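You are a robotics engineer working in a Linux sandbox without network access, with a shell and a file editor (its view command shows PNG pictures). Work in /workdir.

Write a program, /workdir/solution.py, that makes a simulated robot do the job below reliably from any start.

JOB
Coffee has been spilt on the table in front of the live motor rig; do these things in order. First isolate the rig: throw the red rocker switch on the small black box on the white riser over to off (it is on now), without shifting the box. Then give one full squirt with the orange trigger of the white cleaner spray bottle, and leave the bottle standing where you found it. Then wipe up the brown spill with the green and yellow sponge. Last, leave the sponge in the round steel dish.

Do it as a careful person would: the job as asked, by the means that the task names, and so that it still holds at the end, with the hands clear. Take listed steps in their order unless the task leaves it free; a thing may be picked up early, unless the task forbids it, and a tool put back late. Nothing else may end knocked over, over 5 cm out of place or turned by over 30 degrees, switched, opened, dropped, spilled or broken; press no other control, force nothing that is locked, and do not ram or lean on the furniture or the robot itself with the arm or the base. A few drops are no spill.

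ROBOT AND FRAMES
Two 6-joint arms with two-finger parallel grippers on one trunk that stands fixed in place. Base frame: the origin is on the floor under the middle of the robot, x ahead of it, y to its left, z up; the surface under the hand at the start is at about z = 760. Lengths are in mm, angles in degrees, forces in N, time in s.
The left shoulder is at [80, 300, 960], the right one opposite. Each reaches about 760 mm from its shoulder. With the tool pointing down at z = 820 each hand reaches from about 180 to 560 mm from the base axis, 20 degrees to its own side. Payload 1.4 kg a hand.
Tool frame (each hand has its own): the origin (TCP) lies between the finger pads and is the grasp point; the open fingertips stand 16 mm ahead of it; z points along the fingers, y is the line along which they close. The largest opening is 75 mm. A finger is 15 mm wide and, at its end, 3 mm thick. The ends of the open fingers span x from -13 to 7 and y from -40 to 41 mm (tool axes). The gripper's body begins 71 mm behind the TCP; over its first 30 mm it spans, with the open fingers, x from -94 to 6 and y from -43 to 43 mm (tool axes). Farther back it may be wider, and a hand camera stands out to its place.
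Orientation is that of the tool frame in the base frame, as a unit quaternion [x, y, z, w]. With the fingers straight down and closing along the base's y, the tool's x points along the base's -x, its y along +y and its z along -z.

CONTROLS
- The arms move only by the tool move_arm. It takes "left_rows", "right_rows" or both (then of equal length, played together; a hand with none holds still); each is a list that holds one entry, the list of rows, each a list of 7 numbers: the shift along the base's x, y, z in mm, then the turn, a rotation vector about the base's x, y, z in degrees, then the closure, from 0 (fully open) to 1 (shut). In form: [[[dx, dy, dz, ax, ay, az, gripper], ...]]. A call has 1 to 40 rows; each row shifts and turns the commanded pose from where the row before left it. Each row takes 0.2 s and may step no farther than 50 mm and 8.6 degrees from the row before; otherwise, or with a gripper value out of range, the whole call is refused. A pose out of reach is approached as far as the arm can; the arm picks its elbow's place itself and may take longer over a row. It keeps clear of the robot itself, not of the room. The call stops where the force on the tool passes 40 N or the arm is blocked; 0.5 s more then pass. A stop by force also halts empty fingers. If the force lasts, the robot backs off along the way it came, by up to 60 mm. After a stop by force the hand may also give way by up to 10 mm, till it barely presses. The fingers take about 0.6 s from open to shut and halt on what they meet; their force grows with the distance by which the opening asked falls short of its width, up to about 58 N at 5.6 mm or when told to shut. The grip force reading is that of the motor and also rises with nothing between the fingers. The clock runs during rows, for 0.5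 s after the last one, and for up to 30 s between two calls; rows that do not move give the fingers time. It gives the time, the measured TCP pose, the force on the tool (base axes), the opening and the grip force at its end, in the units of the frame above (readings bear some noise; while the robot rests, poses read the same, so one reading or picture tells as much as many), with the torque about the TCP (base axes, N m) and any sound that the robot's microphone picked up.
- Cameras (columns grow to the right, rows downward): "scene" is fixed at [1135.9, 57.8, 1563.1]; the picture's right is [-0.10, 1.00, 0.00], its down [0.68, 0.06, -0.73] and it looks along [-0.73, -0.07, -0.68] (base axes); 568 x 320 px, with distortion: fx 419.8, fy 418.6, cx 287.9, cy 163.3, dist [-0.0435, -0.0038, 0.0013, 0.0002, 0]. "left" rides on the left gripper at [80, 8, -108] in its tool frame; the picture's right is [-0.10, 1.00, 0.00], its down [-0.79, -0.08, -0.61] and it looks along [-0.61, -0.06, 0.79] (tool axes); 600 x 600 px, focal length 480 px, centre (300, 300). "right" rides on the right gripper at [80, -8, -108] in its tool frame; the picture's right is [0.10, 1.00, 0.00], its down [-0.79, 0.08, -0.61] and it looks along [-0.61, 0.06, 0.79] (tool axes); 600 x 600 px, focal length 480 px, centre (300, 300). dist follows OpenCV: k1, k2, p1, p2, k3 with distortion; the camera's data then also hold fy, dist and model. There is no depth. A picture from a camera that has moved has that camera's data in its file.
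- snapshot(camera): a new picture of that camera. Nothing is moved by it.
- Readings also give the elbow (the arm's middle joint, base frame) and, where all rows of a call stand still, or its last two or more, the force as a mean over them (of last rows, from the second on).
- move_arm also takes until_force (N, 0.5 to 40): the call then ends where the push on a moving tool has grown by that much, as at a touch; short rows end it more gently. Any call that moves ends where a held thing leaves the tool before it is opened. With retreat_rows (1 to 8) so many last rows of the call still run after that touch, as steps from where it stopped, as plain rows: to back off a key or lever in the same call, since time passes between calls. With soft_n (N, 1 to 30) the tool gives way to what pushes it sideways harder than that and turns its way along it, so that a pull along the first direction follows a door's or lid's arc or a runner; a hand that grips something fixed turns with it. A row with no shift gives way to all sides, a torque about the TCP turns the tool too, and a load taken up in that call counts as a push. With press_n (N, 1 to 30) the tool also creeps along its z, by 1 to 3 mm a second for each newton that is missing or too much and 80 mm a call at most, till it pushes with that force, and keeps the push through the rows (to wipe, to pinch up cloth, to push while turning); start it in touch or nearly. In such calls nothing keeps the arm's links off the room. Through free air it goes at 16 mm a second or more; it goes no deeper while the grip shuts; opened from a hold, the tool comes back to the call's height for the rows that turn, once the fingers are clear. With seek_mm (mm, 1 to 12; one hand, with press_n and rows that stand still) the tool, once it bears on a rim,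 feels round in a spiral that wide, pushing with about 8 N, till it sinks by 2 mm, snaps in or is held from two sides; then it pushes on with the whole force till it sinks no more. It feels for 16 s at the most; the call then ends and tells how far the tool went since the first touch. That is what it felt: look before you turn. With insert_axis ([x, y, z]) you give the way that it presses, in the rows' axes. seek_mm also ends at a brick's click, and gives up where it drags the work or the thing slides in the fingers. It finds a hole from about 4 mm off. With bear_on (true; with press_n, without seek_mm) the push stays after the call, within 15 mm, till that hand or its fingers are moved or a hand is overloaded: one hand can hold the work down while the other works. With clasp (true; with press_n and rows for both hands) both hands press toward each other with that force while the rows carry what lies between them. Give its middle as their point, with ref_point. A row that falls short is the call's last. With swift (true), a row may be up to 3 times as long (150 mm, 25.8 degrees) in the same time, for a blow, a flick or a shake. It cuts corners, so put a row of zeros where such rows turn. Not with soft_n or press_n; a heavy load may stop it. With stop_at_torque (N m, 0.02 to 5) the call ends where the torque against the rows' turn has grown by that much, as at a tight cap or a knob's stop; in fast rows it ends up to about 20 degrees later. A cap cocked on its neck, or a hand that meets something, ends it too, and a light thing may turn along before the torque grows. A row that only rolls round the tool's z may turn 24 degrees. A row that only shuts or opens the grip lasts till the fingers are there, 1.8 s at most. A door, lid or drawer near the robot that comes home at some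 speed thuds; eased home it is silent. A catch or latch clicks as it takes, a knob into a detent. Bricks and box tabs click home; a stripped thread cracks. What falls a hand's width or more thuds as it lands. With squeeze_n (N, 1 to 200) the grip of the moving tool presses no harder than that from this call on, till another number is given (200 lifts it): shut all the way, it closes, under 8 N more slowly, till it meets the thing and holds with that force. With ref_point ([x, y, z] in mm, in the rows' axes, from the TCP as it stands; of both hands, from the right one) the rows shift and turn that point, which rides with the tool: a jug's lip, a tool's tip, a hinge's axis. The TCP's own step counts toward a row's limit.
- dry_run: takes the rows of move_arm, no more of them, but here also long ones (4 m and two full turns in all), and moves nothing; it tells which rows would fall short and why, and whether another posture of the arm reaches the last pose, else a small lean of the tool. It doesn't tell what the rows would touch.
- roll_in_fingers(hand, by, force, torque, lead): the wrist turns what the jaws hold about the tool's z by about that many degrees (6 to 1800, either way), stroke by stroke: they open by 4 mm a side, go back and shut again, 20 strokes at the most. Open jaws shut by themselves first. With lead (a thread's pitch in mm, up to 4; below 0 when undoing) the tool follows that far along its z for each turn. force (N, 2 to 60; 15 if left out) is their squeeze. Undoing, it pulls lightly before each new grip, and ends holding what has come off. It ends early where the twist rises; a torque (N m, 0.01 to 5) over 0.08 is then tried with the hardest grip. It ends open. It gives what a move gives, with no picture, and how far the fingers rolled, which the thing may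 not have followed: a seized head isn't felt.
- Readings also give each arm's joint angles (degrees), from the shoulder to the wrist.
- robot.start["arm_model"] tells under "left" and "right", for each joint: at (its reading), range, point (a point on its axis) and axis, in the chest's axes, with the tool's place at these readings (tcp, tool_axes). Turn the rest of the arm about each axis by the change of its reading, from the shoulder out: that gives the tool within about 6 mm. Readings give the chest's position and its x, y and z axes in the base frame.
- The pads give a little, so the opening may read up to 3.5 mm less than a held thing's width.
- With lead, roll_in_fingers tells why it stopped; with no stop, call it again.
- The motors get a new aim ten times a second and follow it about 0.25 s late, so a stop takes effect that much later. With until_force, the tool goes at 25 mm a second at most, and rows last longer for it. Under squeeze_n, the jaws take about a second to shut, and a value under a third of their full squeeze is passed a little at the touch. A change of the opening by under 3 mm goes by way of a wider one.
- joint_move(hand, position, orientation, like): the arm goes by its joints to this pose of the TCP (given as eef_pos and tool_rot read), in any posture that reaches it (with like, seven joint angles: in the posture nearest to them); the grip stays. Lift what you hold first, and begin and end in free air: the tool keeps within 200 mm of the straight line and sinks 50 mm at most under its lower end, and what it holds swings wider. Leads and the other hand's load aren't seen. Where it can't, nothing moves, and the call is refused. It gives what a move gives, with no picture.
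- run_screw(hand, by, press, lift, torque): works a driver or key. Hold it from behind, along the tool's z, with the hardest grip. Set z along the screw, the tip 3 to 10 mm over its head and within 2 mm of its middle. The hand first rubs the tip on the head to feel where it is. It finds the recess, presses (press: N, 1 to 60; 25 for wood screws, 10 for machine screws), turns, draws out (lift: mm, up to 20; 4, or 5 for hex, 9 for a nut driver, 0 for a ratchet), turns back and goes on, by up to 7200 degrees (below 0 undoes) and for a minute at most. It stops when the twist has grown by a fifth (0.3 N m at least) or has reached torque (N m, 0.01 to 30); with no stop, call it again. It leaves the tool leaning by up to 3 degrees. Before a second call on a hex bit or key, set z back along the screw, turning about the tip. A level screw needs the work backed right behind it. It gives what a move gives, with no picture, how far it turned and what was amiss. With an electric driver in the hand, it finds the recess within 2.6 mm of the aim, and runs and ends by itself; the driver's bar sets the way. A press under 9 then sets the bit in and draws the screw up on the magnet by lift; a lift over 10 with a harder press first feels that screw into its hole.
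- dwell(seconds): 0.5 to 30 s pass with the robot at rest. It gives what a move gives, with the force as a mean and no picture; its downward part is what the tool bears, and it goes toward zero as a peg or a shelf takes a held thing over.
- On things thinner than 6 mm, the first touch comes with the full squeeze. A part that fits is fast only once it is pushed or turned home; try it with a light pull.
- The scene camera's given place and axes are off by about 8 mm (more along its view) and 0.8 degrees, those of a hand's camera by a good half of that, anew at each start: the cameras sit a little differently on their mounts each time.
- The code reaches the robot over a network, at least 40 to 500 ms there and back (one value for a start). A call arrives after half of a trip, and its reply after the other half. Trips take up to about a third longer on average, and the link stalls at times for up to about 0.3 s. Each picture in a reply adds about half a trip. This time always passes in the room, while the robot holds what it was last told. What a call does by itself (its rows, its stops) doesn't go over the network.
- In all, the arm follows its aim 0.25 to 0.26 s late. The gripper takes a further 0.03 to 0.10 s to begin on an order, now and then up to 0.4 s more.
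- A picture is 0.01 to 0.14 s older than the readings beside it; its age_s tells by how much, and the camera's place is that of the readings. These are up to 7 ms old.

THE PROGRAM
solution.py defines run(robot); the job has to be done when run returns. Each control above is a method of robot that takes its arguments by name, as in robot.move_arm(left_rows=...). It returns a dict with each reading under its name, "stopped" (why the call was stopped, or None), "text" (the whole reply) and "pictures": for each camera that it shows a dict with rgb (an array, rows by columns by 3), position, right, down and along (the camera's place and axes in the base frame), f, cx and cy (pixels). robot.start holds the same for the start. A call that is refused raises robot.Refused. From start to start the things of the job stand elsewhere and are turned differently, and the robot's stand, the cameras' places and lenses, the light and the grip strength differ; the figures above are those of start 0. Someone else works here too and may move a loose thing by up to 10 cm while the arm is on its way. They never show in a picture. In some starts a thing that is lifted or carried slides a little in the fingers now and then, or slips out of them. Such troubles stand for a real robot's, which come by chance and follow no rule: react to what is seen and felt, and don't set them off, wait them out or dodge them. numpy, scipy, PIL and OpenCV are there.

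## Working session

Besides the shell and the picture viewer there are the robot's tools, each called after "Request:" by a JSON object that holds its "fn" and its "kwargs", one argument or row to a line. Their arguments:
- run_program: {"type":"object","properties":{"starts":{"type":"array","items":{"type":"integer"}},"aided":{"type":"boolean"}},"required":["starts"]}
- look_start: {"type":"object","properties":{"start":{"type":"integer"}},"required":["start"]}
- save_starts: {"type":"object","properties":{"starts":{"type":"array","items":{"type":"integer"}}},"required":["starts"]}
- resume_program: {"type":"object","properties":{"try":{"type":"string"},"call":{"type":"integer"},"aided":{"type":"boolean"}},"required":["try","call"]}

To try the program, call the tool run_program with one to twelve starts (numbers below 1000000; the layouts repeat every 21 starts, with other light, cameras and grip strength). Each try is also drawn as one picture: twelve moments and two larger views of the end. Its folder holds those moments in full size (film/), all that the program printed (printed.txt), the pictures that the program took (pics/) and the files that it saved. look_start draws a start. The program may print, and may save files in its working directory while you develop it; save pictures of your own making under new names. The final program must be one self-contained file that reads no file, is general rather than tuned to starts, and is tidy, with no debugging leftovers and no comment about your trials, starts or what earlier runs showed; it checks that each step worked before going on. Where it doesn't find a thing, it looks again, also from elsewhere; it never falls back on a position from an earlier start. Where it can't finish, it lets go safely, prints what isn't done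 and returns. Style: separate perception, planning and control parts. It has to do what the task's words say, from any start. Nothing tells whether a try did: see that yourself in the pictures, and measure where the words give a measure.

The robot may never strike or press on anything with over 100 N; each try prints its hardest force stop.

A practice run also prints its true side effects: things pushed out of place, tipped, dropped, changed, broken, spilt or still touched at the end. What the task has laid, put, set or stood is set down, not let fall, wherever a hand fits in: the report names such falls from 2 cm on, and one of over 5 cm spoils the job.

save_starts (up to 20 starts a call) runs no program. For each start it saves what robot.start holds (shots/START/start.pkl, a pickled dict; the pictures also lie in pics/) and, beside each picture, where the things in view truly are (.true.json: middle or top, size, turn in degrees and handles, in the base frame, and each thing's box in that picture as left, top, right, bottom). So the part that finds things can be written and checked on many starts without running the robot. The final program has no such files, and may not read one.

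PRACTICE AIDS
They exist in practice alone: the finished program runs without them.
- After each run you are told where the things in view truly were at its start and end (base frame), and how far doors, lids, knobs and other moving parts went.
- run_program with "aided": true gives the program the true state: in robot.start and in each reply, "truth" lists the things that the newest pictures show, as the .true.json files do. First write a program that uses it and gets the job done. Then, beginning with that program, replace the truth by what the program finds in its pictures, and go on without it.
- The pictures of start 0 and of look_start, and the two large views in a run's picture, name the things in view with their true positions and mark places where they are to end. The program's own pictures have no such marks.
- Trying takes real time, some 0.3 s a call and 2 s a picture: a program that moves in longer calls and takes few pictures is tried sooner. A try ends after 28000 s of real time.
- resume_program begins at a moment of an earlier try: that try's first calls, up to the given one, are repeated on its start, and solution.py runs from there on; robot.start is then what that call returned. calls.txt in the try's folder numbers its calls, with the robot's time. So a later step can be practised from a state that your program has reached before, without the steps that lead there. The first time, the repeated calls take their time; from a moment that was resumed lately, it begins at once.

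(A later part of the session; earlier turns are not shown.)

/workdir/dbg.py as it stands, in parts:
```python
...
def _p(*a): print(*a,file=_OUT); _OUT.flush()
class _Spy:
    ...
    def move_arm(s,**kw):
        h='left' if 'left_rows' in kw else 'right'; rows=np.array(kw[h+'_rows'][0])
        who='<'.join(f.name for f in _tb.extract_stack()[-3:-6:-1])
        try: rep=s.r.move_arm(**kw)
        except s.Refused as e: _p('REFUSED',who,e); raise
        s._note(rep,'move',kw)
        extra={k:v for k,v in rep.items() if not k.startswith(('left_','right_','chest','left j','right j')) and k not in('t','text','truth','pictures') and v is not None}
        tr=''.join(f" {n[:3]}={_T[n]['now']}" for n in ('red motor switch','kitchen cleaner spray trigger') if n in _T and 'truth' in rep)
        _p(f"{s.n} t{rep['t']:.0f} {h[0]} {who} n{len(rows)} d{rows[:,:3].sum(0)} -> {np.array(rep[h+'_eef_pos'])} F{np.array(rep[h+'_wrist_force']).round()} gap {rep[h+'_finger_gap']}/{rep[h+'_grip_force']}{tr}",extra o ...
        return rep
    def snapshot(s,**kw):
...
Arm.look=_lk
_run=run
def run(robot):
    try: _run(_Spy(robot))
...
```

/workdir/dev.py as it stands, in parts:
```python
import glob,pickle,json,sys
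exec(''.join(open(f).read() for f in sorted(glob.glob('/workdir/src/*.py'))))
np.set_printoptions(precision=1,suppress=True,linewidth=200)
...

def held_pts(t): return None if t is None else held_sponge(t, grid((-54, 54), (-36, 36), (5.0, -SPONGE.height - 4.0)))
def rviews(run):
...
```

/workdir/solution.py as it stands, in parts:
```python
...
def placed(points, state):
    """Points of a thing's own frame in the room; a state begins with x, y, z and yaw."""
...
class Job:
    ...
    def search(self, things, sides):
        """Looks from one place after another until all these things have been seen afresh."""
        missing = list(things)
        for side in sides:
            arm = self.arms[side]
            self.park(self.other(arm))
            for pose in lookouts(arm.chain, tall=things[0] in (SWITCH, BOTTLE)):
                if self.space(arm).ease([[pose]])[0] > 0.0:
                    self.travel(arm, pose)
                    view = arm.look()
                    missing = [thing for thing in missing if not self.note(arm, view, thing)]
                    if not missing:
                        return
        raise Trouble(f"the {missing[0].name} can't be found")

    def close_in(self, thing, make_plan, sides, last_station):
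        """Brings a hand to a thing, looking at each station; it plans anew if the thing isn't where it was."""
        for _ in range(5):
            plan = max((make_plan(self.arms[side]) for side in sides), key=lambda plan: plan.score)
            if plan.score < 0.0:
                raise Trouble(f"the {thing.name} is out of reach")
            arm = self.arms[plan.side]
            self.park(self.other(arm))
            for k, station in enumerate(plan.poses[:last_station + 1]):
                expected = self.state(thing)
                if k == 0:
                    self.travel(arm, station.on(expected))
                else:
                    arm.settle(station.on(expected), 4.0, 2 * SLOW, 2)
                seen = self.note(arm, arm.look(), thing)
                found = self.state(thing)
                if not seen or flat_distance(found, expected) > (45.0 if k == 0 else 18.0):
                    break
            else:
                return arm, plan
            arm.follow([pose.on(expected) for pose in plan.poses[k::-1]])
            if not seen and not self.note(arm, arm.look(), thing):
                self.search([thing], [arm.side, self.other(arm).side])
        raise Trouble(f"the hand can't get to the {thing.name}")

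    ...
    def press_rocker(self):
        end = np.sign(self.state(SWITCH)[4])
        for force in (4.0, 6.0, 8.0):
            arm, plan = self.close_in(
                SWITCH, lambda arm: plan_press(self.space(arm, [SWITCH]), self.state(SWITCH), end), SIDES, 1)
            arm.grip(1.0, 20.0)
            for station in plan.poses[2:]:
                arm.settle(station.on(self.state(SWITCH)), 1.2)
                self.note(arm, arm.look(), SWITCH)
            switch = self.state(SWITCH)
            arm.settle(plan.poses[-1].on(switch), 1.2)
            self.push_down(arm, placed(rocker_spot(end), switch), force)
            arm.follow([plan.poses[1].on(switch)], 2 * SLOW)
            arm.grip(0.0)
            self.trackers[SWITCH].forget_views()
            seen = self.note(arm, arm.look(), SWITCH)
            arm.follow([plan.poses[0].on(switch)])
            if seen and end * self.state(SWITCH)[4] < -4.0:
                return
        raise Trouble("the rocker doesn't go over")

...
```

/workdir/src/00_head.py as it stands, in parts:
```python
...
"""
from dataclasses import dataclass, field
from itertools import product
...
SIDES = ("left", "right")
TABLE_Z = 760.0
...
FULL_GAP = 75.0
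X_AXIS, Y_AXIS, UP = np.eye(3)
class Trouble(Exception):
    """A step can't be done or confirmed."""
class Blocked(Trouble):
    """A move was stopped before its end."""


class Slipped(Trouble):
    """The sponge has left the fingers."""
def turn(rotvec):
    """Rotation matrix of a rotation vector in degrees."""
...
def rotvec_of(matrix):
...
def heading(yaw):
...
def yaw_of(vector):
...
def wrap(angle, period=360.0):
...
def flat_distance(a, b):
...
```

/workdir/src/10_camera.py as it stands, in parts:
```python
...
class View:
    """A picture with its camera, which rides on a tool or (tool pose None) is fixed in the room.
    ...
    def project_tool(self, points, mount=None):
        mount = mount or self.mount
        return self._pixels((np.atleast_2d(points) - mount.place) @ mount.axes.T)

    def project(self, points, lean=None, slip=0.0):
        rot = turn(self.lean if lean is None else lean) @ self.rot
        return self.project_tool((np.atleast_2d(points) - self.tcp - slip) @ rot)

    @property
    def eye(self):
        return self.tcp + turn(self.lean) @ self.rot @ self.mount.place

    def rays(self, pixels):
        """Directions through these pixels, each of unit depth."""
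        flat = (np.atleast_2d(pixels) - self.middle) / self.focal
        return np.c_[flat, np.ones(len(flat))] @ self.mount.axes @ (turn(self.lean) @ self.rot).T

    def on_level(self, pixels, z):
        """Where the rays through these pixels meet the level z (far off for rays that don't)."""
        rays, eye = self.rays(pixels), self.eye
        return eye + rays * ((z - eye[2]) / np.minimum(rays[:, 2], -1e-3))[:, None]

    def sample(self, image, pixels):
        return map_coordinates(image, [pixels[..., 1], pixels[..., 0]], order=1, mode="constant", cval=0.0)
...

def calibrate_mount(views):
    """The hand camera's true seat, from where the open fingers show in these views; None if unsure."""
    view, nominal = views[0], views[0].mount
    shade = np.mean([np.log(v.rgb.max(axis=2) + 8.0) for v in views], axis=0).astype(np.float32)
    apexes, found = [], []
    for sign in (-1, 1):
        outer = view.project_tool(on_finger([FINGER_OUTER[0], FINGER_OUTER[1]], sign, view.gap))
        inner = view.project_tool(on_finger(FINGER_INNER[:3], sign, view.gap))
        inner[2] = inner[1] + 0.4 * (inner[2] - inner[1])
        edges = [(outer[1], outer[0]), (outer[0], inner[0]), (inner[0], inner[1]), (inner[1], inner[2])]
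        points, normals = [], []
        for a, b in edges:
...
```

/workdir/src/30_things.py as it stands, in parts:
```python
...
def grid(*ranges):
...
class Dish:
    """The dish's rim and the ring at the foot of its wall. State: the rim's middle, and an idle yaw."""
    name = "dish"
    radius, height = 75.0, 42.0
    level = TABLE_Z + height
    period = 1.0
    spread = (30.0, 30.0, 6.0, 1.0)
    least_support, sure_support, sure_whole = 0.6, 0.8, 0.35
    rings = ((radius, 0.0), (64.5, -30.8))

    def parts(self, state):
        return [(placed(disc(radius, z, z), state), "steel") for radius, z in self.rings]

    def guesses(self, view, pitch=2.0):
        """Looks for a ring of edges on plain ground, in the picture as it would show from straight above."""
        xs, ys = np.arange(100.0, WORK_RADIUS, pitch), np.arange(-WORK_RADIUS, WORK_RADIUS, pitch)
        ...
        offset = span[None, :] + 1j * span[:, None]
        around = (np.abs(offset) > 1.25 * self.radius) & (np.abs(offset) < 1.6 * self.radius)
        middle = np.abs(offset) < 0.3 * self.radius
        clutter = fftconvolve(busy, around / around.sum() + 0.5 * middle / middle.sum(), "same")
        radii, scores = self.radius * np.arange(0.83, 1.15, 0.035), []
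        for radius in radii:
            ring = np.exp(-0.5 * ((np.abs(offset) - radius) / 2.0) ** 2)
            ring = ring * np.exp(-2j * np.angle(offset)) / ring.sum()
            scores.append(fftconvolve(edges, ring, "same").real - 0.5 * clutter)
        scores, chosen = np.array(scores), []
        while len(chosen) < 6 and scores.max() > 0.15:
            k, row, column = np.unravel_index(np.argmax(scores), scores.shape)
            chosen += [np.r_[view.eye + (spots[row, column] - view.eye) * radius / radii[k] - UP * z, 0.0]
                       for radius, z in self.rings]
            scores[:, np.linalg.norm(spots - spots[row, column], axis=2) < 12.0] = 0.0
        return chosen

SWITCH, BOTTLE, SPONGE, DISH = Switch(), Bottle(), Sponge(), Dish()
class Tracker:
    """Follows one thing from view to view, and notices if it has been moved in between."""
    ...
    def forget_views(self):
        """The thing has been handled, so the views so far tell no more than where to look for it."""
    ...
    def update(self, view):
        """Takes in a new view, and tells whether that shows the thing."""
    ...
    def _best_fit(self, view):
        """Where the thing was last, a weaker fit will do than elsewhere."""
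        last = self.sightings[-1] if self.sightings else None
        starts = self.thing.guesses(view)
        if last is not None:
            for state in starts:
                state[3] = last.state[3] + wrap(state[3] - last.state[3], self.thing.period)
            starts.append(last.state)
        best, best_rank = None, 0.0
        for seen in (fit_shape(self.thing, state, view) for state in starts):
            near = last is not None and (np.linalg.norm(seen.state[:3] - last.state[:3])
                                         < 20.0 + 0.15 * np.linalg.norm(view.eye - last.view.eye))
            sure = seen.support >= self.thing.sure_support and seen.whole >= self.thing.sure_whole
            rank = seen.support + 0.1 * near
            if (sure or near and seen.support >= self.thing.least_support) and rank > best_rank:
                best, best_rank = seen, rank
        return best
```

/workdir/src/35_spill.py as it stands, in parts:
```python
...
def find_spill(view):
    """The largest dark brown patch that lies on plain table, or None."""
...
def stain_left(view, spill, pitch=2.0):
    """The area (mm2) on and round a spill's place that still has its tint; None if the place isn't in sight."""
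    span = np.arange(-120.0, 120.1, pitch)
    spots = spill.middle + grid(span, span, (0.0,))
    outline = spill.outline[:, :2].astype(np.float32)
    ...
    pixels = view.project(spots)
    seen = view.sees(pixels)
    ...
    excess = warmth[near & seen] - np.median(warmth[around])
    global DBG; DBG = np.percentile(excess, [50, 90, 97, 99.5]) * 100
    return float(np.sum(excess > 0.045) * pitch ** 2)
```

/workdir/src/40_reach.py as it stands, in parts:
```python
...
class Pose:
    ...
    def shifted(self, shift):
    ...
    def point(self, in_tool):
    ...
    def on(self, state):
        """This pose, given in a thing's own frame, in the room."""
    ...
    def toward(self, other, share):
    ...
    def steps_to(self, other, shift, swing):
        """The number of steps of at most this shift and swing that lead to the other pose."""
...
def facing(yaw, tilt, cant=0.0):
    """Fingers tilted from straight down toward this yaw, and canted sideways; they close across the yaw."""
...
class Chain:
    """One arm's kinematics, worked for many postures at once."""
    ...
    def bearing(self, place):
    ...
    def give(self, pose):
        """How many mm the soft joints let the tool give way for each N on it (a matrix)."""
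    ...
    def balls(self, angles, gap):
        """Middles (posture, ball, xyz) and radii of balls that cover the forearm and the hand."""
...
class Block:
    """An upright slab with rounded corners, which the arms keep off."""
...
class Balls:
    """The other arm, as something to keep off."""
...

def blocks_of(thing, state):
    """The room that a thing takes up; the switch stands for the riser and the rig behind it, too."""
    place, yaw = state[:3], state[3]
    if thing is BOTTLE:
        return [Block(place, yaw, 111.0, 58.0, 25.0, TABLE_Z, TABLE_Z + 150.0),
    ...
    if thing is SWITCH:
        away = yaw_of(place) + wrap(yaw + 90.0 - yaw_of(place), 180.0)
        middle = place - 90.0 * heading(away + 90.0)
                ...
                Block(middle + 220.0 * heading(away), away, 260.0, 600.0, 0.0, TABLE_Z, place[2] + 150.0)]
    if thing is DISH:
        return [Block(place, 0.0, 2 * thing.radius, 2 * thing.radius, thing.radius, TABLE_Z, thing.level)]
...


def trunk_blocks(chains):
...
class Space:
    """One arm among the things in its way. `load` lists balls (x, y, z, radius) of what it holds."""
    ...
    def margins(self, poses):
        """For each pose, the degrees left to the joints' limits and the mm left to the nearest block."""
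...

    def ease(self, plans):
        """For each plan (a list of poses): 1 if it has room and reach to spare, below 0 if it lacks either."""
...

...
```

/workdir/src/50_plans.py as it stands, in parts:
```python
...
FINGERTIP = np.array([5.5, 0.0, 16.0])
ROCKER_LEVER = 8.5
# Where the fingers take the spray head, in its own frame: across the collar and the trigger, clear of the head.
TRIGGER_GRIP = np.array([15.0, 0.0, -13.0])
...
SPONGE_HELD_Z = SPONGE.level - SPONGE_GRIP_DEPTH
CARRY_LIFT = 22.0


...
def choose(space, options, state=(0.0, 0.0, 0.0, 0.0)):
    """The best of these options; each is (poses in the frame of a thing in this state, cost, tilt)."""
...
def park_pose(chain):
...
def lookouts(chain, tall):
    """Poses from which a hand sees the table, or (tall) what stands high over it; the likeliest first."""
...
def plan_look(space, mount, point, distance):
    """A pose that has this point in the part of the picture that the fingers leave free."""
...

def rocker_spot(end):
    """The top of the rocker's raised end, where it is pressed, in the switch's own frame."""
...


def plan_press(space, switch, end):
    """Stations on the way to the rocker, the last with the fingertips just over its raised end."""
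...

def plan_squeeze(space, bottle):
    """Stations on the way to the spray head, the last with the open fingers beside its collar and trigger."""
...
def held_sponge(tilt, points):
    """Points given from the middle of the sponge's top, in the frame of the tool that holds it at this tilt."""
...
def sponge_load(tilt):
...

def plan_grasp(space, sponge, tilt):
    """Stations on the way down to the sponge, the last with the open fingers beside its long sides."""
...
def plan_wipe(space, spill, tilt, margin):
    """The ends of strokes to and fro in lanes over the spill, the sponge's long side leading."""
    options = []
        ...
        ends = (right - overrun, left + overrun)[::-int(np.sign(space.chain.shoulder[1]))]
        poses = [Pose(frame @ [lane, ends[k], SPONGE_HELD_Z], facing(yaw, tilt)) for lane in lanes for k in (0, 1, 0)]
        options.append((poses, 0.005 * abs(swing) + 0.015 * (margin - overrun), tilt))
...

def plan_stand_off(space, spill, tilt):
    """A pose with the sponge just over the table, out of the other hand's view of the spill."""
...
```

```bash
cd /workdir; python3 - <<'E'
s=open('src/35_spill.py').read()
s=s.replace("    global DBG; DBG = np.percentile(excess, [50, 90, 97, 99.5]) * 100\n","").replace("excess > 0.045","excess > 0.035")
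open('src/35_spill.py','w').write(s)

s=open('src/30_things.py').read()
s=s.replace("    radius, height = 75.0, 42.0\n","    radius, height, depth = 75.0, 42.0, 28.0\n")
s=s.replace('''            scores.append(fftconvolve(edges, ring, "same").real - 0.5 * clutter)''','''            in_sight = np.maximum(fftconvolve(usable, np.abs(ring), "same"), 0.3)
            scores.append(fftconvolve(edges, ring, "same").real / np.sqrt(in_sight) - 0.5 * clutter)''')
s=s.replace("least_support, sure_support, sure_whole = 0.6, 0.8, 0.35","least_support, sure_support, sure_whole = 0.6, 0.78, 0.25")
s+='''

def lies_in_dish(sponge, dish):
    """Whether two sightings in one view show the sponge down in the dish."""
    tcp = dish.view.tcp
    place = tcp + turn(dish.lean) @ turn(sponge.lean).T @ (sponge.state[:3] - tcp)
    over_floor = place[2] - SPONGE.height - (dish.state[2] - DISH.depth)
    return flat_distance(place, dish.state) < 22.0 and -20.0 < over_floor < 11.0
'''
s=s.replace('''    @property
    def state(self):
        return self.sightings[-1].state if self.sightings else None
''','''    @property
    def latest(self):
        return self.sightings[-1] if self.sightings else None

    @property
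    def state(self):
        return self.latest.state if self.sightings else None
''').replace("        last = self.sightings[-1] if self.sightings else None\n","        last = self.latest\n")
open('src/30_things.py','w').write(s)

s=open('src/40_reach.py').read()
s=s[:s.index("    def ease(self, plans):")]+'''    def least_margins(self, plans):
        """The least of both margins over each plan, which is a list of poses."""
        starts = np.cumsum([0] + [len(plan) for plan in plans[:-1]])
        return [np.minimum.reduceat(each, starts) for each in self.margins([pose for plan in plans for pose in plan])]

    def ease(self, plans):
        """For each plan: 1 if it has reach and room to spare, below 0 if it lacks either."""
        spare, room = self.least_margins(plans)
        return np.minimum(np.minimum(spare / 14.0, room / 35.0), 1.0)

    def route(self, start, goal):
        """Poses that lead to the goal: straight, or drawn up and back where something is in the way."""
        def aside(pose, up, back):
            return pose.shifted(up * UP - back * heading(self.chain.bearing(pose.place)))

        def room_along(routes):
            spare, room = self.least_margins(
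                [[a.toward(b, share) for a, b in zip([start] + route, route)
                  for share in np.linspace(0.0, 1.0, a.steps_to(b, 30.0, 12.0) + 1)[1:]] for route in routes])
            return np.minimum(room, enough) + 5.0 * np.minimum(spare, 0.0)

        enough = min(28.0, *self.margins([start, goal])[1]) - 2.0
        if room_along([[goal]])[0] >= enough:
            return [goal]
        routes, costs = [[goal]], [0.0]
        for up, back in product((0.0, 50.0, 110.0), (-50.0, 0.0, 70.0, 150.0)):
            for vias in ([start.toward(goal, 0.5)], [start], [goal], [start, goal]):
                routes.append([aside(via, up, back) for via in vias] + [goal])
                costs.append(2.0 + len(vias) + (up + abs(back)) / 50.0)
        room = room_along(routes)
        best = int(np.argmax(room - costs))
        if room[best] < min(enough, 0.0) - 5.0:
            raise Blocked("there is no clear way for the arm")
        return routes[best]
'''
s=s.replace('''def blocks_of(thing, state):
    """The room that a thing takes up; the switch stands for the riser and the rig behind it, too."""
    place, yaw = state[:3], state[3]
''','''def rig_block(switch, front, top):
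    """Part of what the switch box stands on or before, from `front` mm behind the box and up to `top` mm over it."""
    place = switch[:3]
    away = yaw_of(place) + wrap(switch[3] + 90.0 - yaw_of(place), 180.0)
    middle = place + (front + 200.0) * heading(away) - 90.0 * heading(away + 90.0)
    return Block(middle, away, 400.0, 600.0, 0.0, TABLE_Z, place[2] + top)


def blocks_of(thing, state):
    """The room that a thing takes up; that of the switch takes in the riser."""
    place, yaw = state[:3], state[3]
''')
a=s.index("        away = yaw_of(place) + wrap(yaw + 90.0"); b=s.index("    if thing is DISH:")
s=s[:a]+"        return [Block(place, yaw, 70.0, 32.0, 4.0, TABLE_Z, place[2] + 6.0), rig_block(state, -50.0, -20.0)]\n"+s[b:]
open('src/40_reach.py','w').write(s)

s=open('src/50_plans.py').read()
a=s.index("def rocker_spot"); b=s.index("def plan_squeeze")
s=s[:a]+'''def plan_press(space, switch):
    """Stations on the way to the rocker, the last with the fingertips on its middle, as high as its raised end."""
    options = []
    for swing, tilt in product(range(-30, 31, 10), range(25, 71, 5)):
        yaw = space.chain.bearing(switch) + swing - switch[3]
        rot = facing(yaw, tilt)
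        touch = Pose(ROCKER_TOP * UP - rot @ FINGERTIP, rot)
        poses = [touch.shifted(up * UP - back * heading(yaw)) for up, back in ((80, 90), (48, 35), (22, 0), (0, 0))]
        options.append((poses, 0.012 * abs(tilt - 35) + 0.004 * abs(swing), tilt))
    return choose(space, options, switch)


'''+s[b:]
s=s.replace("ROCKER_LEVER = 8.5\n","# The rocker is pressed this far from its pivot, where its raised end stands this high over the pivot.\nROCKER_LEVER, ROCKER_TOP = 8.5, 7.4\n")
s=s.replace('''    """The ends of strokes to and fro in lanes over the spill, the sponge's long side leading."""''','''    """The two ends of each lane over the spill, in turn; the sponge's long side leads."""''')
s=s.replace("for lane in lanes for k in (0, 1, 0)]","for lane in lanes for k in (0, 1)]").replace("poses = [Pose(frame @ [lane, ends[k], SPONGE_HELD_Z], facing(yaw, tilt)) for lane in lanes for k in (0, 1)]","poses = [Pose(frame @ [lane, end, SPONGE_HELD_Z], facing(yaw, tilt)) for lane in lanes for end in ends]")
s=s[:s.index("def plan_stand_off")]+'''def plan_stand_off(space, spill, dish, tilt):
    """A pose with the sponge just over the table on the dish's side, out of the other hand's view of the spill."""
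    options = []
    for swing, distance in product(range(-75, 76, 15), (150.0, 180.0)):
        place = spill.middle + distance * heading(yaw_of(dish[:3] - spill.middle) + swing)
        place[2] = SPONGE_HELD_Z + CARRY_LIFT
        options.append(([Pose(place, facing(space.chain.bearing(place), tilt))], 0.004 * abs(swing), tilt))
    return choose(space, options)


def plan_set_down(space, dish, tilt):
    """Poses with the sponge over the dish and on its floor, in the dish's own frame."""
    options = []
    for swing, lean in product(range(-60, 61, 15), (0, 8, 16)):
        rot = facing(space.chain.bearing(dish) + swing - dish[3], tilt + lean)
        floor = Pose((SPONGE_HELD_Z - TABLE_Z - DISH.depth + 0.4 * lean) * UP, rot)
        over = floor.shifted((DISH.depth + 18.0 + 0.4 * lean) * UP)
        options.append(([over, floor], 0.004 * abs(swing) + 0.04 * lean, tilt))
    return choose(space, options, dish)


def plan_sponge_work(space_for, sponge, spill, dish):
    """The grasp that also lets the arm reach the dish and, if there is one, wipe the spill.

    `space_for(thing, tilt)` gives the arm's space when it works at that thing, holding the sponge at that tilt.
    """
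    plans = []
    for tilt in (10, 18, 25, 32, 38):
        plan = plan_grasp(space_for(SPONGE, None), sponge, tilt)
        plan.score = min(plan.score, plan_set_down(space_for(DISH, tilt), dish, tilt).score)
        if spill is not None:
            plan.score = min(plan.score, plan_wipe(space_for(None, tilt), spill, tilt, WIPE_MARGIN).score)
        plan.score *= np.exp(-0.015 * abs(tilt - 22) * np.sign(plan.score))
        plans.append(plan)
    return max(plans, key=lambda plan: plan.score)
'''
s=s.replace("CARRY_LIFT = 22.0\n","CARRY_LIFT = 20.0\nWIPE_MARGIN = 12.0\n")
open('src/50_plans.py','w').write(s)
E
cat > src/60_control.py <<'E'
# ======================================================================================
# Control
# ======================================================================================

FAST, STEADY, SLOW = 36.0, 16.0, 8.0
SWING = 7.5
MOST_ROWS = 40
STILL = (np.zeros(3), np.zeros(3))
LEVEL = np.array([1.0, 1.0, 0.0])
LEAST_HOLD = 15.0


def steps_along(shift, pace, swing=(0.0, 0.0, 0.0)):
    """Even (shift, turn) steps that add up to this shift and turn."""
    count = int(np.ceil(max(np.linalg.norm(shift) / pace, np.linalg.norm(swing) / SWING, 1.0)))
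    return [(np.divide(shift, count), np.divide(swing, count))] * count


class Arm:
    """One arm with its hand and camera. `readings` is shared by both arms and always holds the newest."""

    def __init__(self, robot, readings, side):
        self.robot, self.readings, self.side = robot, readings, side
        self.chain = Chain(robot.start, side)
        self.closure = 0.0
        self.lean = np.zeros(3)
        self.held_tilt = None
        first = View(robot.start["pictures"][side], self._read_pose())
        mount = calibrate_mount(first)
        self.mount, self.calibrated = mount or first.mount, mount is not None

    def _read_pose(self):
        return (np.array(self.readings[f"{self.side}_eef_pos"], float),
                Rotation.from_quat(self.readings[f"{self.side}_tool_rot"]).as_matrix())

    @property
    def pose(self):
        """The tool's pose as read, turned by the lean that its camera has shown."""
        place, rot = self._read_pose()
        return Pose(place, turn(self.lean) @ rot)

    @property
    def gap(self):
        return float(self.readings[f"{self.side}_finger_gap"])

    def outline(self):
        angles = np.array(self.readings[f"{self.side}_joint angles"], float)[self.chain.live]
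        middles, radii = self.chain.balls(angles[None], self.gap)
        return Balls(middles[0], radii)

    def look(self):
        picture = self.robot.snapshot(camera=self.side)["pictures"][self.side]
        if not self.calibrated and self.gap > FULL_GAP - 2.0:
            mount = calibrate_mount(View(picture, self._read_pose()))
            self.mount, self.calibrated = mount or self.mount, mount is not None
        held = None if self.held_tilt is None else sponge_bounds(self.held_tilt)
        view = View(picture, self._read_pose(), self.mount, self.gap, held)
        view.lean = self.lean
        return view

    def _call(self, steps, **options):
        rows = [[*map(float, shift), *map(float, swing), self.closure] for shift, swing in steps]
        try:
            reply = self.robot.move_arm(**{f"{self.side}_rows": [rows]}, **options)
        except self.robot.Refused as refusal:
            raise Blocked(f"a move of the {self.side} arm was refused: {refusal}") from refusal
        self.readings.update(reply)
        return reply

    def send(self, steps, **options):
        """Plays (shift, turn) steps up to the first call that is stopped, and gives the last reply."""
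        for first in range(0, len(steps), MOST_ROWS):
            reply = self._call(steps[first:first + MOST_ROWS], **options)
            if self.held_tilt is not None and reply["stopped"]:
                self._call([STILL] * 6)
            if self.held_tilt is not None and self.gap < LEAST_HOLD:
                self.held_tilt = None
                raise Slipped("the sponge has slipped out of the fingers")
            if reply["stopped"]:
                break
        return reply

    def shift(self, shift, pace=SLOW):
        """Shifts the commanded pose, wherever the tool has got to."""
        return self.send(steps_along(shift, pace))

    def follow(self, poses, pace=FAST):
        """Goes through these poses in straight lines."""
        steps = []
        for here, there in zip([self.pose] + poses, poses):
            steps += steps_along(there.place - here.place, pace, rotvec_of(there.rot @ here.rot.T))
        stopped = self.send(steps)["stopped"]
        if stopped:
            raise Blocked(f"the {self.side} arm was stopped: {stopped}")

    def settle(self, pose, tolerance, pace=SLOW, tries=4):
        """Goes to a pose, and makes up for what the soft joints leave of the way."""
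        for _ in range(tries):
            self.follow([pose], pace)
            if np.linalg.norm(self.pose.place - pose.place) < tolerance:
                return

    def grip(self, closure, force=200.0, shift=(0.0, 0.0, 0.0)):
        """Opens (0) or shuts (1) the fingers with at most this force, while the hand makes this shift."""
        self.closure = closure
        return self.send([(np.divide(shift, 4), np.zeros(3))] * 4 + [STILL] * 4, squeeze_n=force)

    def push_down(self, spot, most_force):
        """Presses the shut fingertips straight down on a spot until it clicks, and lifts them again.

        The soft joints would let the tips slide outward, so each step leans back by as much.
        """
        step_force = 0.7
        harder = -step_force * self.chain.give(self.pose) @ UP
        sent = np.zeros(3)
        for step in [(spot - self.pose.point(FINGERTIP)) * UP] + [harder] * int(most_force / step_force):
            step = step + 0.7 * (spot - self.pose.point(FINGERTIP)) * LEVEL
            reply = self.shift(step)
            sent += step
            if reply["stopped"] or "click" in reply.get("heard", "") or (spot - self.pose.point(FINGERTIP))[2] > 13.0:
                break
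        self.shift(10.0 * UP - sent, STEADY)

    def scrub(self, lanes, force):
        """Presses the sponge on the table from just over the first lane, and rubs each lane to and fro.

        The sponge trails the commanded pose, so each stroke is sent farther by as much as the last fell short.
        """
        pressing = (self.pose.place - lanes[0][0].place) * UP + force * self.chain.give(lanes[0][0]) @ UP
        aim, lag, drift = self.pose.place * LEVEL, 14.0, np.zeros(3)
        self.shift(-pressing)
        for start, end in lanes:
            for here, there in ((start.place, end.place), (end.place, start.place)):
                along = (there - here) / np.linalg.norm(there - here)
                goal = (there + lag * along + drift) * LEVEL
                ahead = ((goal - aim) @ along) * along
                self.send(steps_along(goal - aim - ahead, STEADY) + steps_along(ahead, STEADY))
                aim, short = goal, (there - self.pose.place) * LEVEL
                lag = np.clip(lag + 0.6 * short @ along, 0.0, 30.0)
                drift = np.clip(drift + 0.6 * (short - (short @ along) * along), -20.0, 20.0)
        self.shift((self.pose.place - aim) * LEVEL + pressing + 10.0 * UP, STEADY)
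E
cat > src/70_job.py <<'E'
# ======================================================================================
# The job
# ======================================================================================

TRIGGER_FORCE = 35.0
# The fingers' opening when they have pulled the trigger all the way to the collar.
PULLED_GAPS = (46.0, 54.0)
SPONGE_FORCE = 12.0
CLEAN_AREA = 120.0


class Room:
    """What is known of the things, and how the arms get about among them and look for them."""

    def __init__(self, robot):
        readings = dict(robot.start)
        self.arms = {side: Arm(robot, readings, side) for side in SIDES}
        self.trackers = {thing: Tracker(thing) for thing in (SWITCH, BOTTLE, SPONGE, DISH)}

    def state(self, thing):
        return self.trackers[thing].state

    def other(self, arm):
        return next(other for other in self.arms.values() if other is not arm)

    def space(self, arm, at=None, tilt=None):
        """The arm among all that is in its way but the thing it works at; with a tilt, it holds the sponge so."""
        tilt = arm.held_tilt if tilt is None else tilt
        blocks = trunk_blocks([each.chain for each in self.arms.values()]) + [self.other(arm).outline()]
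        if self.state(SWITCH) is not None:
            blocks.append(rig_block(self.state(SWITCH), 90.0, 150.0))
        carried = tilt is not None or self.other(arm).held_tilt is not None
        for thing, tracker in self.trackers.items():
            if tracker.state is not None and thing is not at and not (thing is SPONGE and carried):
                blocks += blocks_of(thing, tracker.state)
        return Space(arm.chain, blocks) if tilt is None else Space(arm.chain, blocks, 45.0, sponge_load(tilt))

    def travel(self, arm, pose):
        arm.follow(self.space(arm).route(arm.pose, pose))

    def park(self, arm):
        if np.linalg.norm(arm.pose.place - park_pose(arm.chain).place) > 25.0:
            self.travel(arm, park_pose(arm.chain))

    def withdraw(self):
        """Draws both hands straight back from where they stand, as nothing is known of the room yet."""
        for arm in self.arms.values():
            here, park = arm.pose, park_pose(arm.chain)
            arm.follow([here.shifted([min(park.place[0] + 20.0 - here.place[0], 0.0), 0.0, 30.0]), park])

    def note(self, arm, view, thing):
        """Takes in what a view of this arm's shows of a thing, and tells whether it shows it."""
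        seen = self.trackers[thing].update(view)
        if seen:
            arm.lean = view.lean
        return seen

    def views_round(self, first, tall):
        """Views from one lookout after another, of this arm first and then of the other."""
        for arm in (first, self.other(first)):
            if arm.held_tilt is not None:
                continue
            if self.other(arm).held_tilt is None:
                self.park(self.other(arm))
            for pose in lookouts(arm.chain, tall):
                if self.space(arm).ease([[pose]])[0] > 0.0:
                    with suppress(Blocked):
                        self.travel(arm, pose)
                    yield arm, arm.look()
            self.park(arm)

    def views_of(self, arm, point, distance):
        """Views of a point on the table, from about this distance and then from farther off."""
        for farther in (0.0, 70.0, 140.0):
            plan = plan_look(self.space(arm), arm.mount, point, distance + farther)
            if plan.score > 0.0:
                self.travel(arm, plan.poses[0])
                yield arm.look()

    def search(self, things, first):
        """Looks round until all these things have been seen afresh."""
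        missing = list(things)
        for arm, view in self.views_round(first, tall=things[0] in (SWITCH, BOTTLE)):
            missing = [thing for thing in missing if not self.note(arm, view, thing)]
            if not missing:
                return
        raise Trouble(f"the {missing[0].name} can't be found")

    def close_in(self, thing, make_plan, arms, stations):
        """Brings the fittest of these arms through a plan's first stations, looking at each.

        If the thing isn't where it was, the arm backs off, finds it again and gets a new plan.
        """
        for _ in range(6):
            plan = max((make_plan(arm) for arm in arms), key=lambda plan: plan.score)
            if plan.score < 0.0:
                raise Trouble(f"the {thing.name} is out of reach")
            arm, passed = self.arms[plan.side], []
            self.park(self.other(arm))
            for station in plan.poses[:stations]:
                expected = self.state(thing)
                if passed:
                    arm.settle(station.on(expected), 4.0, STEADY, 2)
                else:
                    self.travel(arm, station.on(expected))
                passed.append(station.on(expected))
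                seen = self.note(arm, arm.look(), thing)
                if not seen or flat_distance(self.state(thing), expected) > (18.0 if passed[1:] else 45.0):
                    break
            else:
                return arm, plan
            if passed[1:]:
                arm.follow(passed[-2::-1], STEADY)
            if not seen and not self.note(arm, arm.look(), thing):
                self.search([thing], arm)
        raise Trouble(f"the hand can't get to the {thing.name}")


class Job:
    """The four steps. Each returns only when it has seen or felt that it worked."""

    def __init__(self, robot):
        self.room = Room(robot)
        self.left, self.right = (self.room.arms[side] for side in SIDES)
        self.wiper = None

    def isolate_rig(self):
        room, tracker = self.room, self.room.trackers[SWITCH]
        room.withdraw()
        room.search([BOTTLE, SWITCH], self.right)
        off_end = None
        for most_force in (7.0, 9.0, 11.0, 11.0):
            arm, plan = room.close_in(SWITCH, lambda arm: plan_press(room.space(arm, SWITCH), tracker.state),
                                      room.arms.values(), 2)
            far, near, over, touch = plan.poses
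            off_end = off_end or np.sign(tracker.state[4])
            if off_end * tracker.state[4] > 0.0:
                lever = off_end * ROCKER_LEVER * X_AXIS
                arm.grip(1.0, 20.0)
                for station in (over.shifted(lever), touch.shifted(lever + 8.0 * UP)):
                    arm.settle(station.on(tracker.state), 2.0, tries=3)
                    room.note(arm, arm.look(), SWITCH)
                arm.settle(touch.shifted(lever + 7.0 * UP).on(tracker.state), 1.5, tries=3)
                arm.push_down(placed(lever + ROCKER_TOP * UP, tracker.state), most_force)
                arm.settle(near.on(tracker.state), 8.0, STEADY, 2)
                arm.grip(0.0)
                tracker.forget_views()
            seen = room.note(arm, arm.look(), SWITCH)
            arm.follow([far.on(tracker.state)])
            if seen and off_end * tracker.state[4] < -5.0:
                return
        raise Trouble("the rocker doesn't go over")

    def squirt(self):
        room, tracker = self.room, self.room.trackers[BOTTLE]
        for _ in range(3):
            arm, plan = room.close_in(BOTTLE, lambda arm: plan_squeeze(room.space(arm, BOTTLE), tracker.state),
                                      room.arms.values(), 3)
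            arm.settle(plan.poses[2].on(tracker.state), 1.5)
            room.note(arm, arm.look(), BOTTLE)
            found = tracker.state
            far, near, _, grip = (pose.on(found) for pose in plan.poses)
            arm.settle(grip, 2.0, 5.0, 3)
            # The hand yields toward the collar as the fingers shut, so that the bottle stays put.
            toward_collar = -5.5 * heading(found[3])
            reply = arm.grip(1.0, TRIGGER_FORCE, toward_collar)
            pulled = "click" in reply.get("heard", "") or PULLED_GAPS[0] < arm.gap < PULLED_GAPS[1]
            arm.grip(0.0, TRIGGER_FORCE, -toward_collar)
            arm.follow([near], SLOW)
            arm.follow([far])
            tracker.forget_views()
            if not room.note(arm, arm.look(), BOTTLE):
                room.search([BOTTLE], arm)
            if flat_distance(tracker.state, found) > 35.0:
                print("The bottle no longer stands quite where it was found.")
            if pulled:
                return room.park(arm)
        raise Trouble("the trigger doesn't go all the way")

    def wipe(self):
        room = self.room
        spill = self.find_table_things()
        self.wiper = arm = max(room.arms.values(), key=lambda arm: self.plan_sponge(arm, spill).score)
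        helper = room.other(arm)
        room.park(arm)
        as_helper_sees = self.look_closer(helper, spill, 380.0)
        watch = helper.pose
        room.park(helper)
        spill = self.look_closer(arm, spill, 260.0)
        for rounds in range(7):
            try:
                if arm.held_tilt is None:
                    self.take_sponge(spill)
                self.scrub(spill, min(3.5 + 0.5 * rounds, 5.5), min(WIPE_MARGIN + 5.0 * rounds, 25.0))
            except Slipped:
                self.find_sponge_again()
                continue
            room.travel(helper, watch)
            stain = stain_left(helper.look(), as_helper_sees)
            room.park(helper)
            if stain is not None and stain < CLEAN_AREA:
                return
        raise Trouble("the table doesn't come clean")

    def put_sponge_away(self):
        room, arm = self.room, self.wiper
        for _ in range(5):
            try:
                if arm.held_tilt is None:
                    self.take_sponge(None)
                self.set_sponge_down()
            except Slipped:
                self.find_sponge_again()
            for view in room.views_of(arm, room.state(DISH)[:3], 280.0):
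                if room.note(arm, view, DISH) and room.note(arm, view, SPONGE):
                    if lies_in_dish(room.trackers[SPONGE].latest, room.trackers[DISH].latest):
                        return room.park(arm)
                    break
        raise Trouble("the sponge doesn't come to lie in the dish")

    # ---- parts of the steps with the sponge ----

    def find_table_things(self):
        """Finds the sponge and the dish, and gives the spill."""
        room, spill = self.room, None
        for arm, view in room.views_round(self.left, tall=False):
            for thing in (SPONGE, DISH):
                room.note(arm, view, thing)
            seen = find_spill(view)
            if seen is not None and (spill is None or not spill.whole):
                spill = seen
            if spill is not None and room.state(SPONGE) is not None and room.state(DISH) is not None:
                return spill
        raise Trouble("the spill, the sponge or the dish can't be found")

    def look_closer(self, arm, spill, distance):
        """The spill in terms of this arm's readings."""
        for view in self.room.views_of(arm, spill.middle, distance):
            seen = find_spill(view)
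            if seen is not None and flat_distance(seen.middle, spill.middle) < 90.0:
                spill = seen
                if seen.whole:
                    break
        return spill

    def plan_sponge(self, arm, spill):
        room = self.room
        return plan_sponge_work(lambda at, tilt: room.space(arm, at, tilt), room.state(SPONGE), spill, room.state(DISH))

    def take_sponge(self, spill):
        room, arm = self.room, self.wiper
        _, plan = room.close_in(SPONGE, lambda arm: self.plan_sponge(arm, spill), [arm], 2)
        grip = plan.poses[-1].on(room.state(SPONGE))
        arm.settle(plan.poses[1].on(room.state(SPONGE)), 2.5, tries=2)
        arm.settle(grip, 3.0, tries=2)
        arm.grip(1.0, SPONGE_FORCE)
        arm.held_tilt = plan.tilt
        room.trackers[SPONGE].forget_views()
        arm.settle(grip.shifted(CARRY_LIFT * UP), 6.0, tries=2)

    def find_sponge_again(self):
        room, arm = self.room, self.wiper
        lost = arm.pose
        arm.settle(lost.shifted(70.0 * UP), 10.0, STEADY, 3)
        arm.grip(0.0)
        place = np.r_[lost.place[:2], SPONGE.level]
        if not any(room.note(arm, view, SPONGE) for view in room.views_of(arm, place, 280.0)):
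            room.search([SPONGE], arm)

    def scrub(self, spill, force, margin):
        room, arm = self.room, self.wiper
        ends = plan_wipe(room.space(arm), spill, arm.held_tilt, margin).poses
        room.travel(arm, ends[0].shifted(CARRY_LIFT * UP))
        arm.settle(ends[0].shifted(8.0 * UP), 4.0, tries=2)
        arm.scrub(list(zip(ends[::2], ends[1::2])), force)
        arm.settle(ends[-2].shifted(CARRY_LIFT * UP), 7.0, tries=2)
        room.travel(arm, plan_stand_off(room.space(arm), spill, room.state(DISH), arm.held_tilt).poses[0])

    def get_over_dish(self):
        """Brings the sponge over the middle of the dish, and gives the poses over it and on its floor."""
        room, arm = self.room, self.wiper
        for _ in range(6):
            expected = room.state(DISH)
            plan = plan_set_down(room.space(arm, DISH), expected, arm.held_tilt)
            if plan.score < 0.0:
                raise Trouble("the dish is out of reach")
            over = plan.poses[0].on(expected)
            if arm.pose.place[2] < over.place[2] - 8.0:
                away = (arm.pose.place - over.place) * LEVEL
                if np.linalg.norm(away) > 200.0:
                    place = over.place * LEVEL + 180.0 * away / np.linalg.norm(away) + arm.pose.place * UP
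                    room.travel(arm, Pose(place, facing(arm.chain.bearing(place), arm.held_tilt)))
                arm.settle(arm.pose.shifted((over.place - arm.pose.place + 4.0) * UP), 5.0, STEADY, 3)
            arm.follow(room.space(arm, DISH).route(arm.pose, over), 24.0)
            for k, pose in enumerate(looks_round_dish(room.space(arm), over)):
                arm.settle(pose, 4.0 if k == 0 else 20.0, STEADY, 2)
                if room.note(arm, arm.look(), DISH):
                    break
            else:
                room.search([DISH], room.other(arm))
                room.park(room.other(arm))
            if k == 0 and flat_distance(room.state(DISH), expected) < 12.0:
                return [pose.on(room.state(DISH)) for pose in plan.poses]
        raise Trouble("the hand can't get over the dish")

    def set_sponge_down(self):
        arm = self.wiper
        over, floor = self.get_over_dish()
        arm.settle(over, 3.0, tries=2)
        arm.settle(floor.shifted(-1.0 * UP), 5.0, tries=2)
        arm.held_tilt = None
        arm.grip(0.0)
        arm.settle(floor.shifted(70.0 * UP), 10.0, STEADY, 3)

    def let_go(self):
        """Sets down what is held, opens the fingers and takes the hands out of the way."""
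        for arm in self.room.arms.values():
            with suppress(Trouble):
                if arm.held_tilt is not None:
                    arm.held_tilt = None
                    arm.shift((SPONGE_HELD_Z - arm.pose.place[2]) * UP)
                arm.grip(0.0)
                if np.linalg.norm(arm.pose.place - park_pose(arm.chain).place) > 25.0:
                    arm.settle(arm.pose.shifted(-70.0 * arm.pose.rot[:, 2]), 15.0, STEADY, 2)
                    self.room.park(arm)


def run(robot):
    job = Job(robot)
    steps = [("switching the rig off", job.isolate_rig), ("the squirt of cleaner", job.squirt),
             ("wiping up the spill", job.wipe), ("leaving the sponge in the dish", job.put_sponge_away)]
    for k, (_, step) in enumerate(steps):
        try:
            step()
        except (Trouble, robot.Refused) as trouble:
            job.let_go()
            print(f"Stopped because {trouble}. Not done: {', '.join(name for name, _ in steps[k:])}.")
            return
    print("Done: the rig is off, one squirt is given, the spill is wiped up and the sponge lies in the dish.")
E
python3 - <<'E'
s=open('/workdir/src/50_plans.py').read()
s=s.replace('''def plan_grasp(''','''def sponge_bounds(tilt):
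    """Corner points of a box, in the tool frame, that holds the sponge even if it has slid in the fingers."""
    return held_sponge(tilt, grid((-60.0, 60.0), (-38.0, 38.0), (8.0, -SPONGE.height - 8.0)))


def plan_grasp(''')
s=s.replace('''def plan_sponge_work(''','''def looks_round_dish(space, over):
    """The pose over the dish's last place, then others near it from which to look past the held sponge."""
    ahead = heading(space.chain.bearing(over.place))
    poses = [over.shifted(up * UP - back * ahead + left * np.cross(UP, ahead))
             for up, back, left in ((25, 60, 0), (25, 130, 0), (25, 50, 70), (25, 50, -70), (25, -50, 0))]
    return [over] + [pose for pose, ease in zip(poses, space.ease([[pose] for pose in poses])) if ease > 0.0]


def plan_sponge_work(''')
open('/workdir/src/50_plans.py','w').write(s)
s=open('/workdir/src/10_camera.py').read()
s=s.replace('''def calibrate_mount(views):
    """The hand camera's true seat, from where the open fingers show in these views; None if unsure."""
    view, nominal = views[0], views[0].mount
    shade = np.mean([np.log(v.rgb.max(axis=2) + 8.0) for v in views], axis=0).astype(np.float32)''','''def calibrate_mount(view):
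    """The hand camera's true seat, from where the open fingers show in its view; None if unsure."""
    nominal = view.mount
    shade = np.log(view.rgb.max(axis=2) + 8.0).astype(np.float32)''')
open('/workdir/src/10_camera.py','w').write(s)
s=open('/workdir/src/00_head.py').read()
s=s.replace("from dataclasses","from contextlib import suppress\nfrom dataclasses").replace("A move was stopped before its end.","A move can't be made, or was stopped before its end.")
open('/workdir/src/00_head.py','w').write(s)
import re
for f in ('dev.py','t_find.py'):
    s=open('/workdir/'+f).read(); s=re.sub(r"calibrate_mount\(\[(.*?\)\))\]\)",r"calibrate_mount(\1)",s); s=s.replace("held_sponge(t, grid((-54, 54), (-36, 36), (5.0, -SPONGE.height - 4.0)))","sponge_bounds(t)"); open('/workdir/'+f,'w').write(s)
s=open('/workdir/dbg.py').read()
s=s.replace("_tb.extract_stack()[-3:-6:-1])","[f for f in _tb.extract_stack()[::-1] if f.name not in ('move_arm','_call','send','follow','run','<module>')][:2])")
s=s.replace("_run=run\n","""_sl=stain_left
def stain_left(*a):
    r=_sl(*a); _p('    stain',r); return r
_li=lies_in_dish
def lies_in_dish(sponge,dish):
    tcp=dish.view.tcp; _p('    sponge-dish',tcp + turn(dish.lean) @ turn(sponge.lean).T @ (sponge.state[:3] - tcp)-dish.state[:3]); return _li(sponge,dish)
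_ci=Room.close_in
def _cl(self,thing,mp,arms,n):
    def mp2(arm):
        p=mp(arm); _p('    plan',thing.name,p.side,f'score {p.score:.2f} tilt {p.tilt}'); return p
    return _ci(self,thing,mp2,arms,n)
Room.close_in=_cl
_run=run
""")
open('/workdir/dbg.py','w').write(s)
E
cat > x6.py <<'E'


def _run(robot):
    job=Job(robot); room=job.room; room.withdraw()
    spill=job.find_table_things(); job.wiper=arm=job.left
    job.take_sponge(spill)
    over,floor=job.get_over_dish()
    ahead=heading(arm.chain.bearing(over.place)); left=np.cross(UP,ahead)
    for up,b,l in [(0,0,0),(0,50,0),(0,100,0),(0,70,70),(0,0,100),(0,0,50),(0,-50,0),(0,-90,0),(0,0,-50),(0,0,-100),(0,70,-70),(25,60,0),(25,130,0),(25,0,0)]:
        p=over.shifted(up*UP-b*ahead+l*left)
        if room.space(arm,DISH).ease([[p]])[0]>0:
            arm.follow([p]); arm.look()
    job.set_sponge_down()
    for view in room.views_of(arm, room.state(DISH)[:3], 280.0):
        if room.note(arm, view, DISH) and room.note(arm, view, SPONGE):
            lies_in_dish(room.trackers[SPONGE].latest, room.trackers[DISH].latest); break
E
./build.sh dbg; cat x6.py >> solution.py
```

```text
1606 lines
```

Request:
{"fn": "run_program", "kwargs": {
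  "starts": [8,12],
  "aided": true
}}

```text
start 8: the program ran to its end; ended at 62 s after 58 calls; force stops 0; side effects: sponge was laid on the spill, not wiped over it; picture: runs/012_start8/film.png
truly, at the start (base frame, mm): red motor switch middle [688.0, -10.0, 878.0], turned to 12.0 degrees (shut -12.0, open 12.0); kitchen cleaner spray trigger middle [550.0, -151.0, 985.0], turned to -0.0 degrees (shut 0.0, open 20.0); sponge middle [360.0, 180.0, 776.0]; steel parts dish middle [407.0, 335.0, 781.0], turned -5.0 degrees; kitchen cleaner spray middle [550.0, -187.0, 895.0], turned -90.0 degrees; black test lead middle [719.0, -243.0, 871.0]; red supply lead middle [700.0, -150.0, 861.0]; white sensor cable middle [761.0, -297.0, 872.0]; red battery lead middle [743.0, 150.0, 880.0]; grey computer mouse middle [695.0, -517.0, 777.0], turned -90.0 degrees; black crocodile clip middle [767.0, -195.0, 886.0], turned -90.0 degrees; orange cell tester middle [670.0, 550.0, 775.0], turned -90.0 degrees; marker pen middle [750.0, 460.0, 769.0], turned -10.0 degrees; black switch box middle [688.0, -10.0, 865.0], turned -90.0 degrees; black crocodile clip middle [796.0, -171.0, 893.0], turned -90.0 degrees; yellow pointer middle [787.0, -140.0, 901.0], turned to 97.0 degrees (shut 0.0, open 140.0)
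truly, at the end (base frame, mm): red motor switch middle [688.0, -10.0, 878.0], turned to 12.0 degrees (shut -12.0, open 12.0); kitchen cleaner spray trigger middle [550.0, -151.0, 985.0], turned to -0.0 degrees (shut 0.0, open 20.0); sponge middle [416.0, 336.0, 790.0]; steel parts dish middle [407.0, 335.0, 781.0], turned -5.0 degrees; kitchen cleaner spray middle [550.0, -187.0, 895.0], turned -90.0 degrees; left sprung contact middle [639.0, 577.0, 785.0], slid to -0.0 (shut 0.0, open 2.0); orange cell tester middle [670.0, 550.0, 775.0], turned -90.0 degrees; red battery lead middle [743.0, 150.0, 880.0]
truly, parts that move: red motor switch turns from -12 (shut) to 12 (open) degrees: 12 at the start, 12 to 12 on the way, 12 at the end; kitchen cleaner spray trigger turns from 0 (shut) to 20 (open) degrees: -0 at the start, -0 to -0 on the way, -0 at the end; yellow pointer turns from 0 (shut) to 140 (open) degrees: 97 at the start, 97 to 97 on the way, 97 at the end; right sprung contact slides from 0 (shut) to 2 (open) mm: -0 at the start, -0 to -0 on the way, -0 at the end; test button slides from 0 (shut) to 2 (open) mm: -0 at the start, -0 to -0 on the way, -0 at the end; left sprung contact slides from 0 (shut) to 2 (open) mm: -0 at the start, -0 to -0 on the way, -0 at the end

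start 12: the program ran to its end; ended at 79 s after 60 calls; force stops 0; side effects: sponge was laid on the spill, not wiped over it; picture: runs/012_start12/film.png
truly, at the start (base frame, mm): red motor switch middle [638.0, -60.0, 878.0], turned to 12.0 degrees (shut -12.0, open 12.0); kitchen cleaner spray trigger middle [500.0, -201.0, 985.0], turned to -0.0 degrees (shut 0.0, open 20.0); sponge middle [323.0, 125.0, 776.0]; steel parts dish middle [473.0, 198.0, 781.0], turned 6.0 degrees; kitchen cleaner spray middle [500.0, -237.0, 895.0], turned -90.0 degrees; orange cell tester middle [620.0, 500.0, 775.0], turned -90.0 degrees; red battery lead middle [693.0, 100.0, 880.0]; red supply lead middle [650.0, -200.0, 861.0]; black test lead middle [669.0, -293.0, 871.0]; white sensor cable middle [711.0, -347.0, 872.0]; black switch box middle [638.0, -60.0, 865.0], turned -90.0 degrees; black crocodile clip middle [717.0, -245.0, 886.0], turned -90.0 degrees; red crocodile clip middle [759.0, 72.0, 963.0], turned -85.0 degrees; yellow pointer middle [737.0, -190.0, 901.0], turned to 97.0 degrees (shut 0.0, open 140.0); black crocodile clip middle [746.0, -221.0, 893.0], turned -90.0 degrees; grey computer mouse middle [645.0, -567.0, 777.0], turned -90.0 degrees
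truly, at the end (base frame, mm): red motor switch middle [638.0, -60.0, 878.0], turned to 12.0 degrees (shut -12.0, open 12.0); kitchen cleaner spray trigger middle [500.0, -201.0, 985.0], turned to -0.0 degrees (shut 0.0, open 20.0); sponge middle [481.0, 197.0, 790.0]; steel parts dish middle [473.0, 198.0, 781.0], turned 6.0 degrees; kitchen cleaner spray middle [500.0, -237.0, 895.0], turned -90.0 degrees; red battery lead middle [693.0, 100.0, 880.0]; black switch box middle [638.0, -60.0, 865.0], turned -90.0 degrees; red crocodile clip middle [759.0, 72.0, 963.0], turned -85.0 degrees; marker pen middle [700.0, 410.0, 769.0], turned -10.0 degrees; lead battery middle [793.0, 69.0, 908.0], turned -85.0 degrees; red supply lead middle [650.0, -200.0, 861.0]; black test lead middle [669.0, -293.0, 871.0]
truly, parts that move: red motor switch turns from -12 (shut) to 12 (open) degrees: 12 at the start, 12 to 12 on the way, 12 at the end; kitchen cleaner spray trigger turns from 0 (shut) to 20 (open) degrees: -0 at the start, -0 to -0 on the way, -0 at the end; yellow pointer turns from 0 (shut) to 140 (open) degrees: 97 at the start, 97 to 97 on the way, 97 at the end
```

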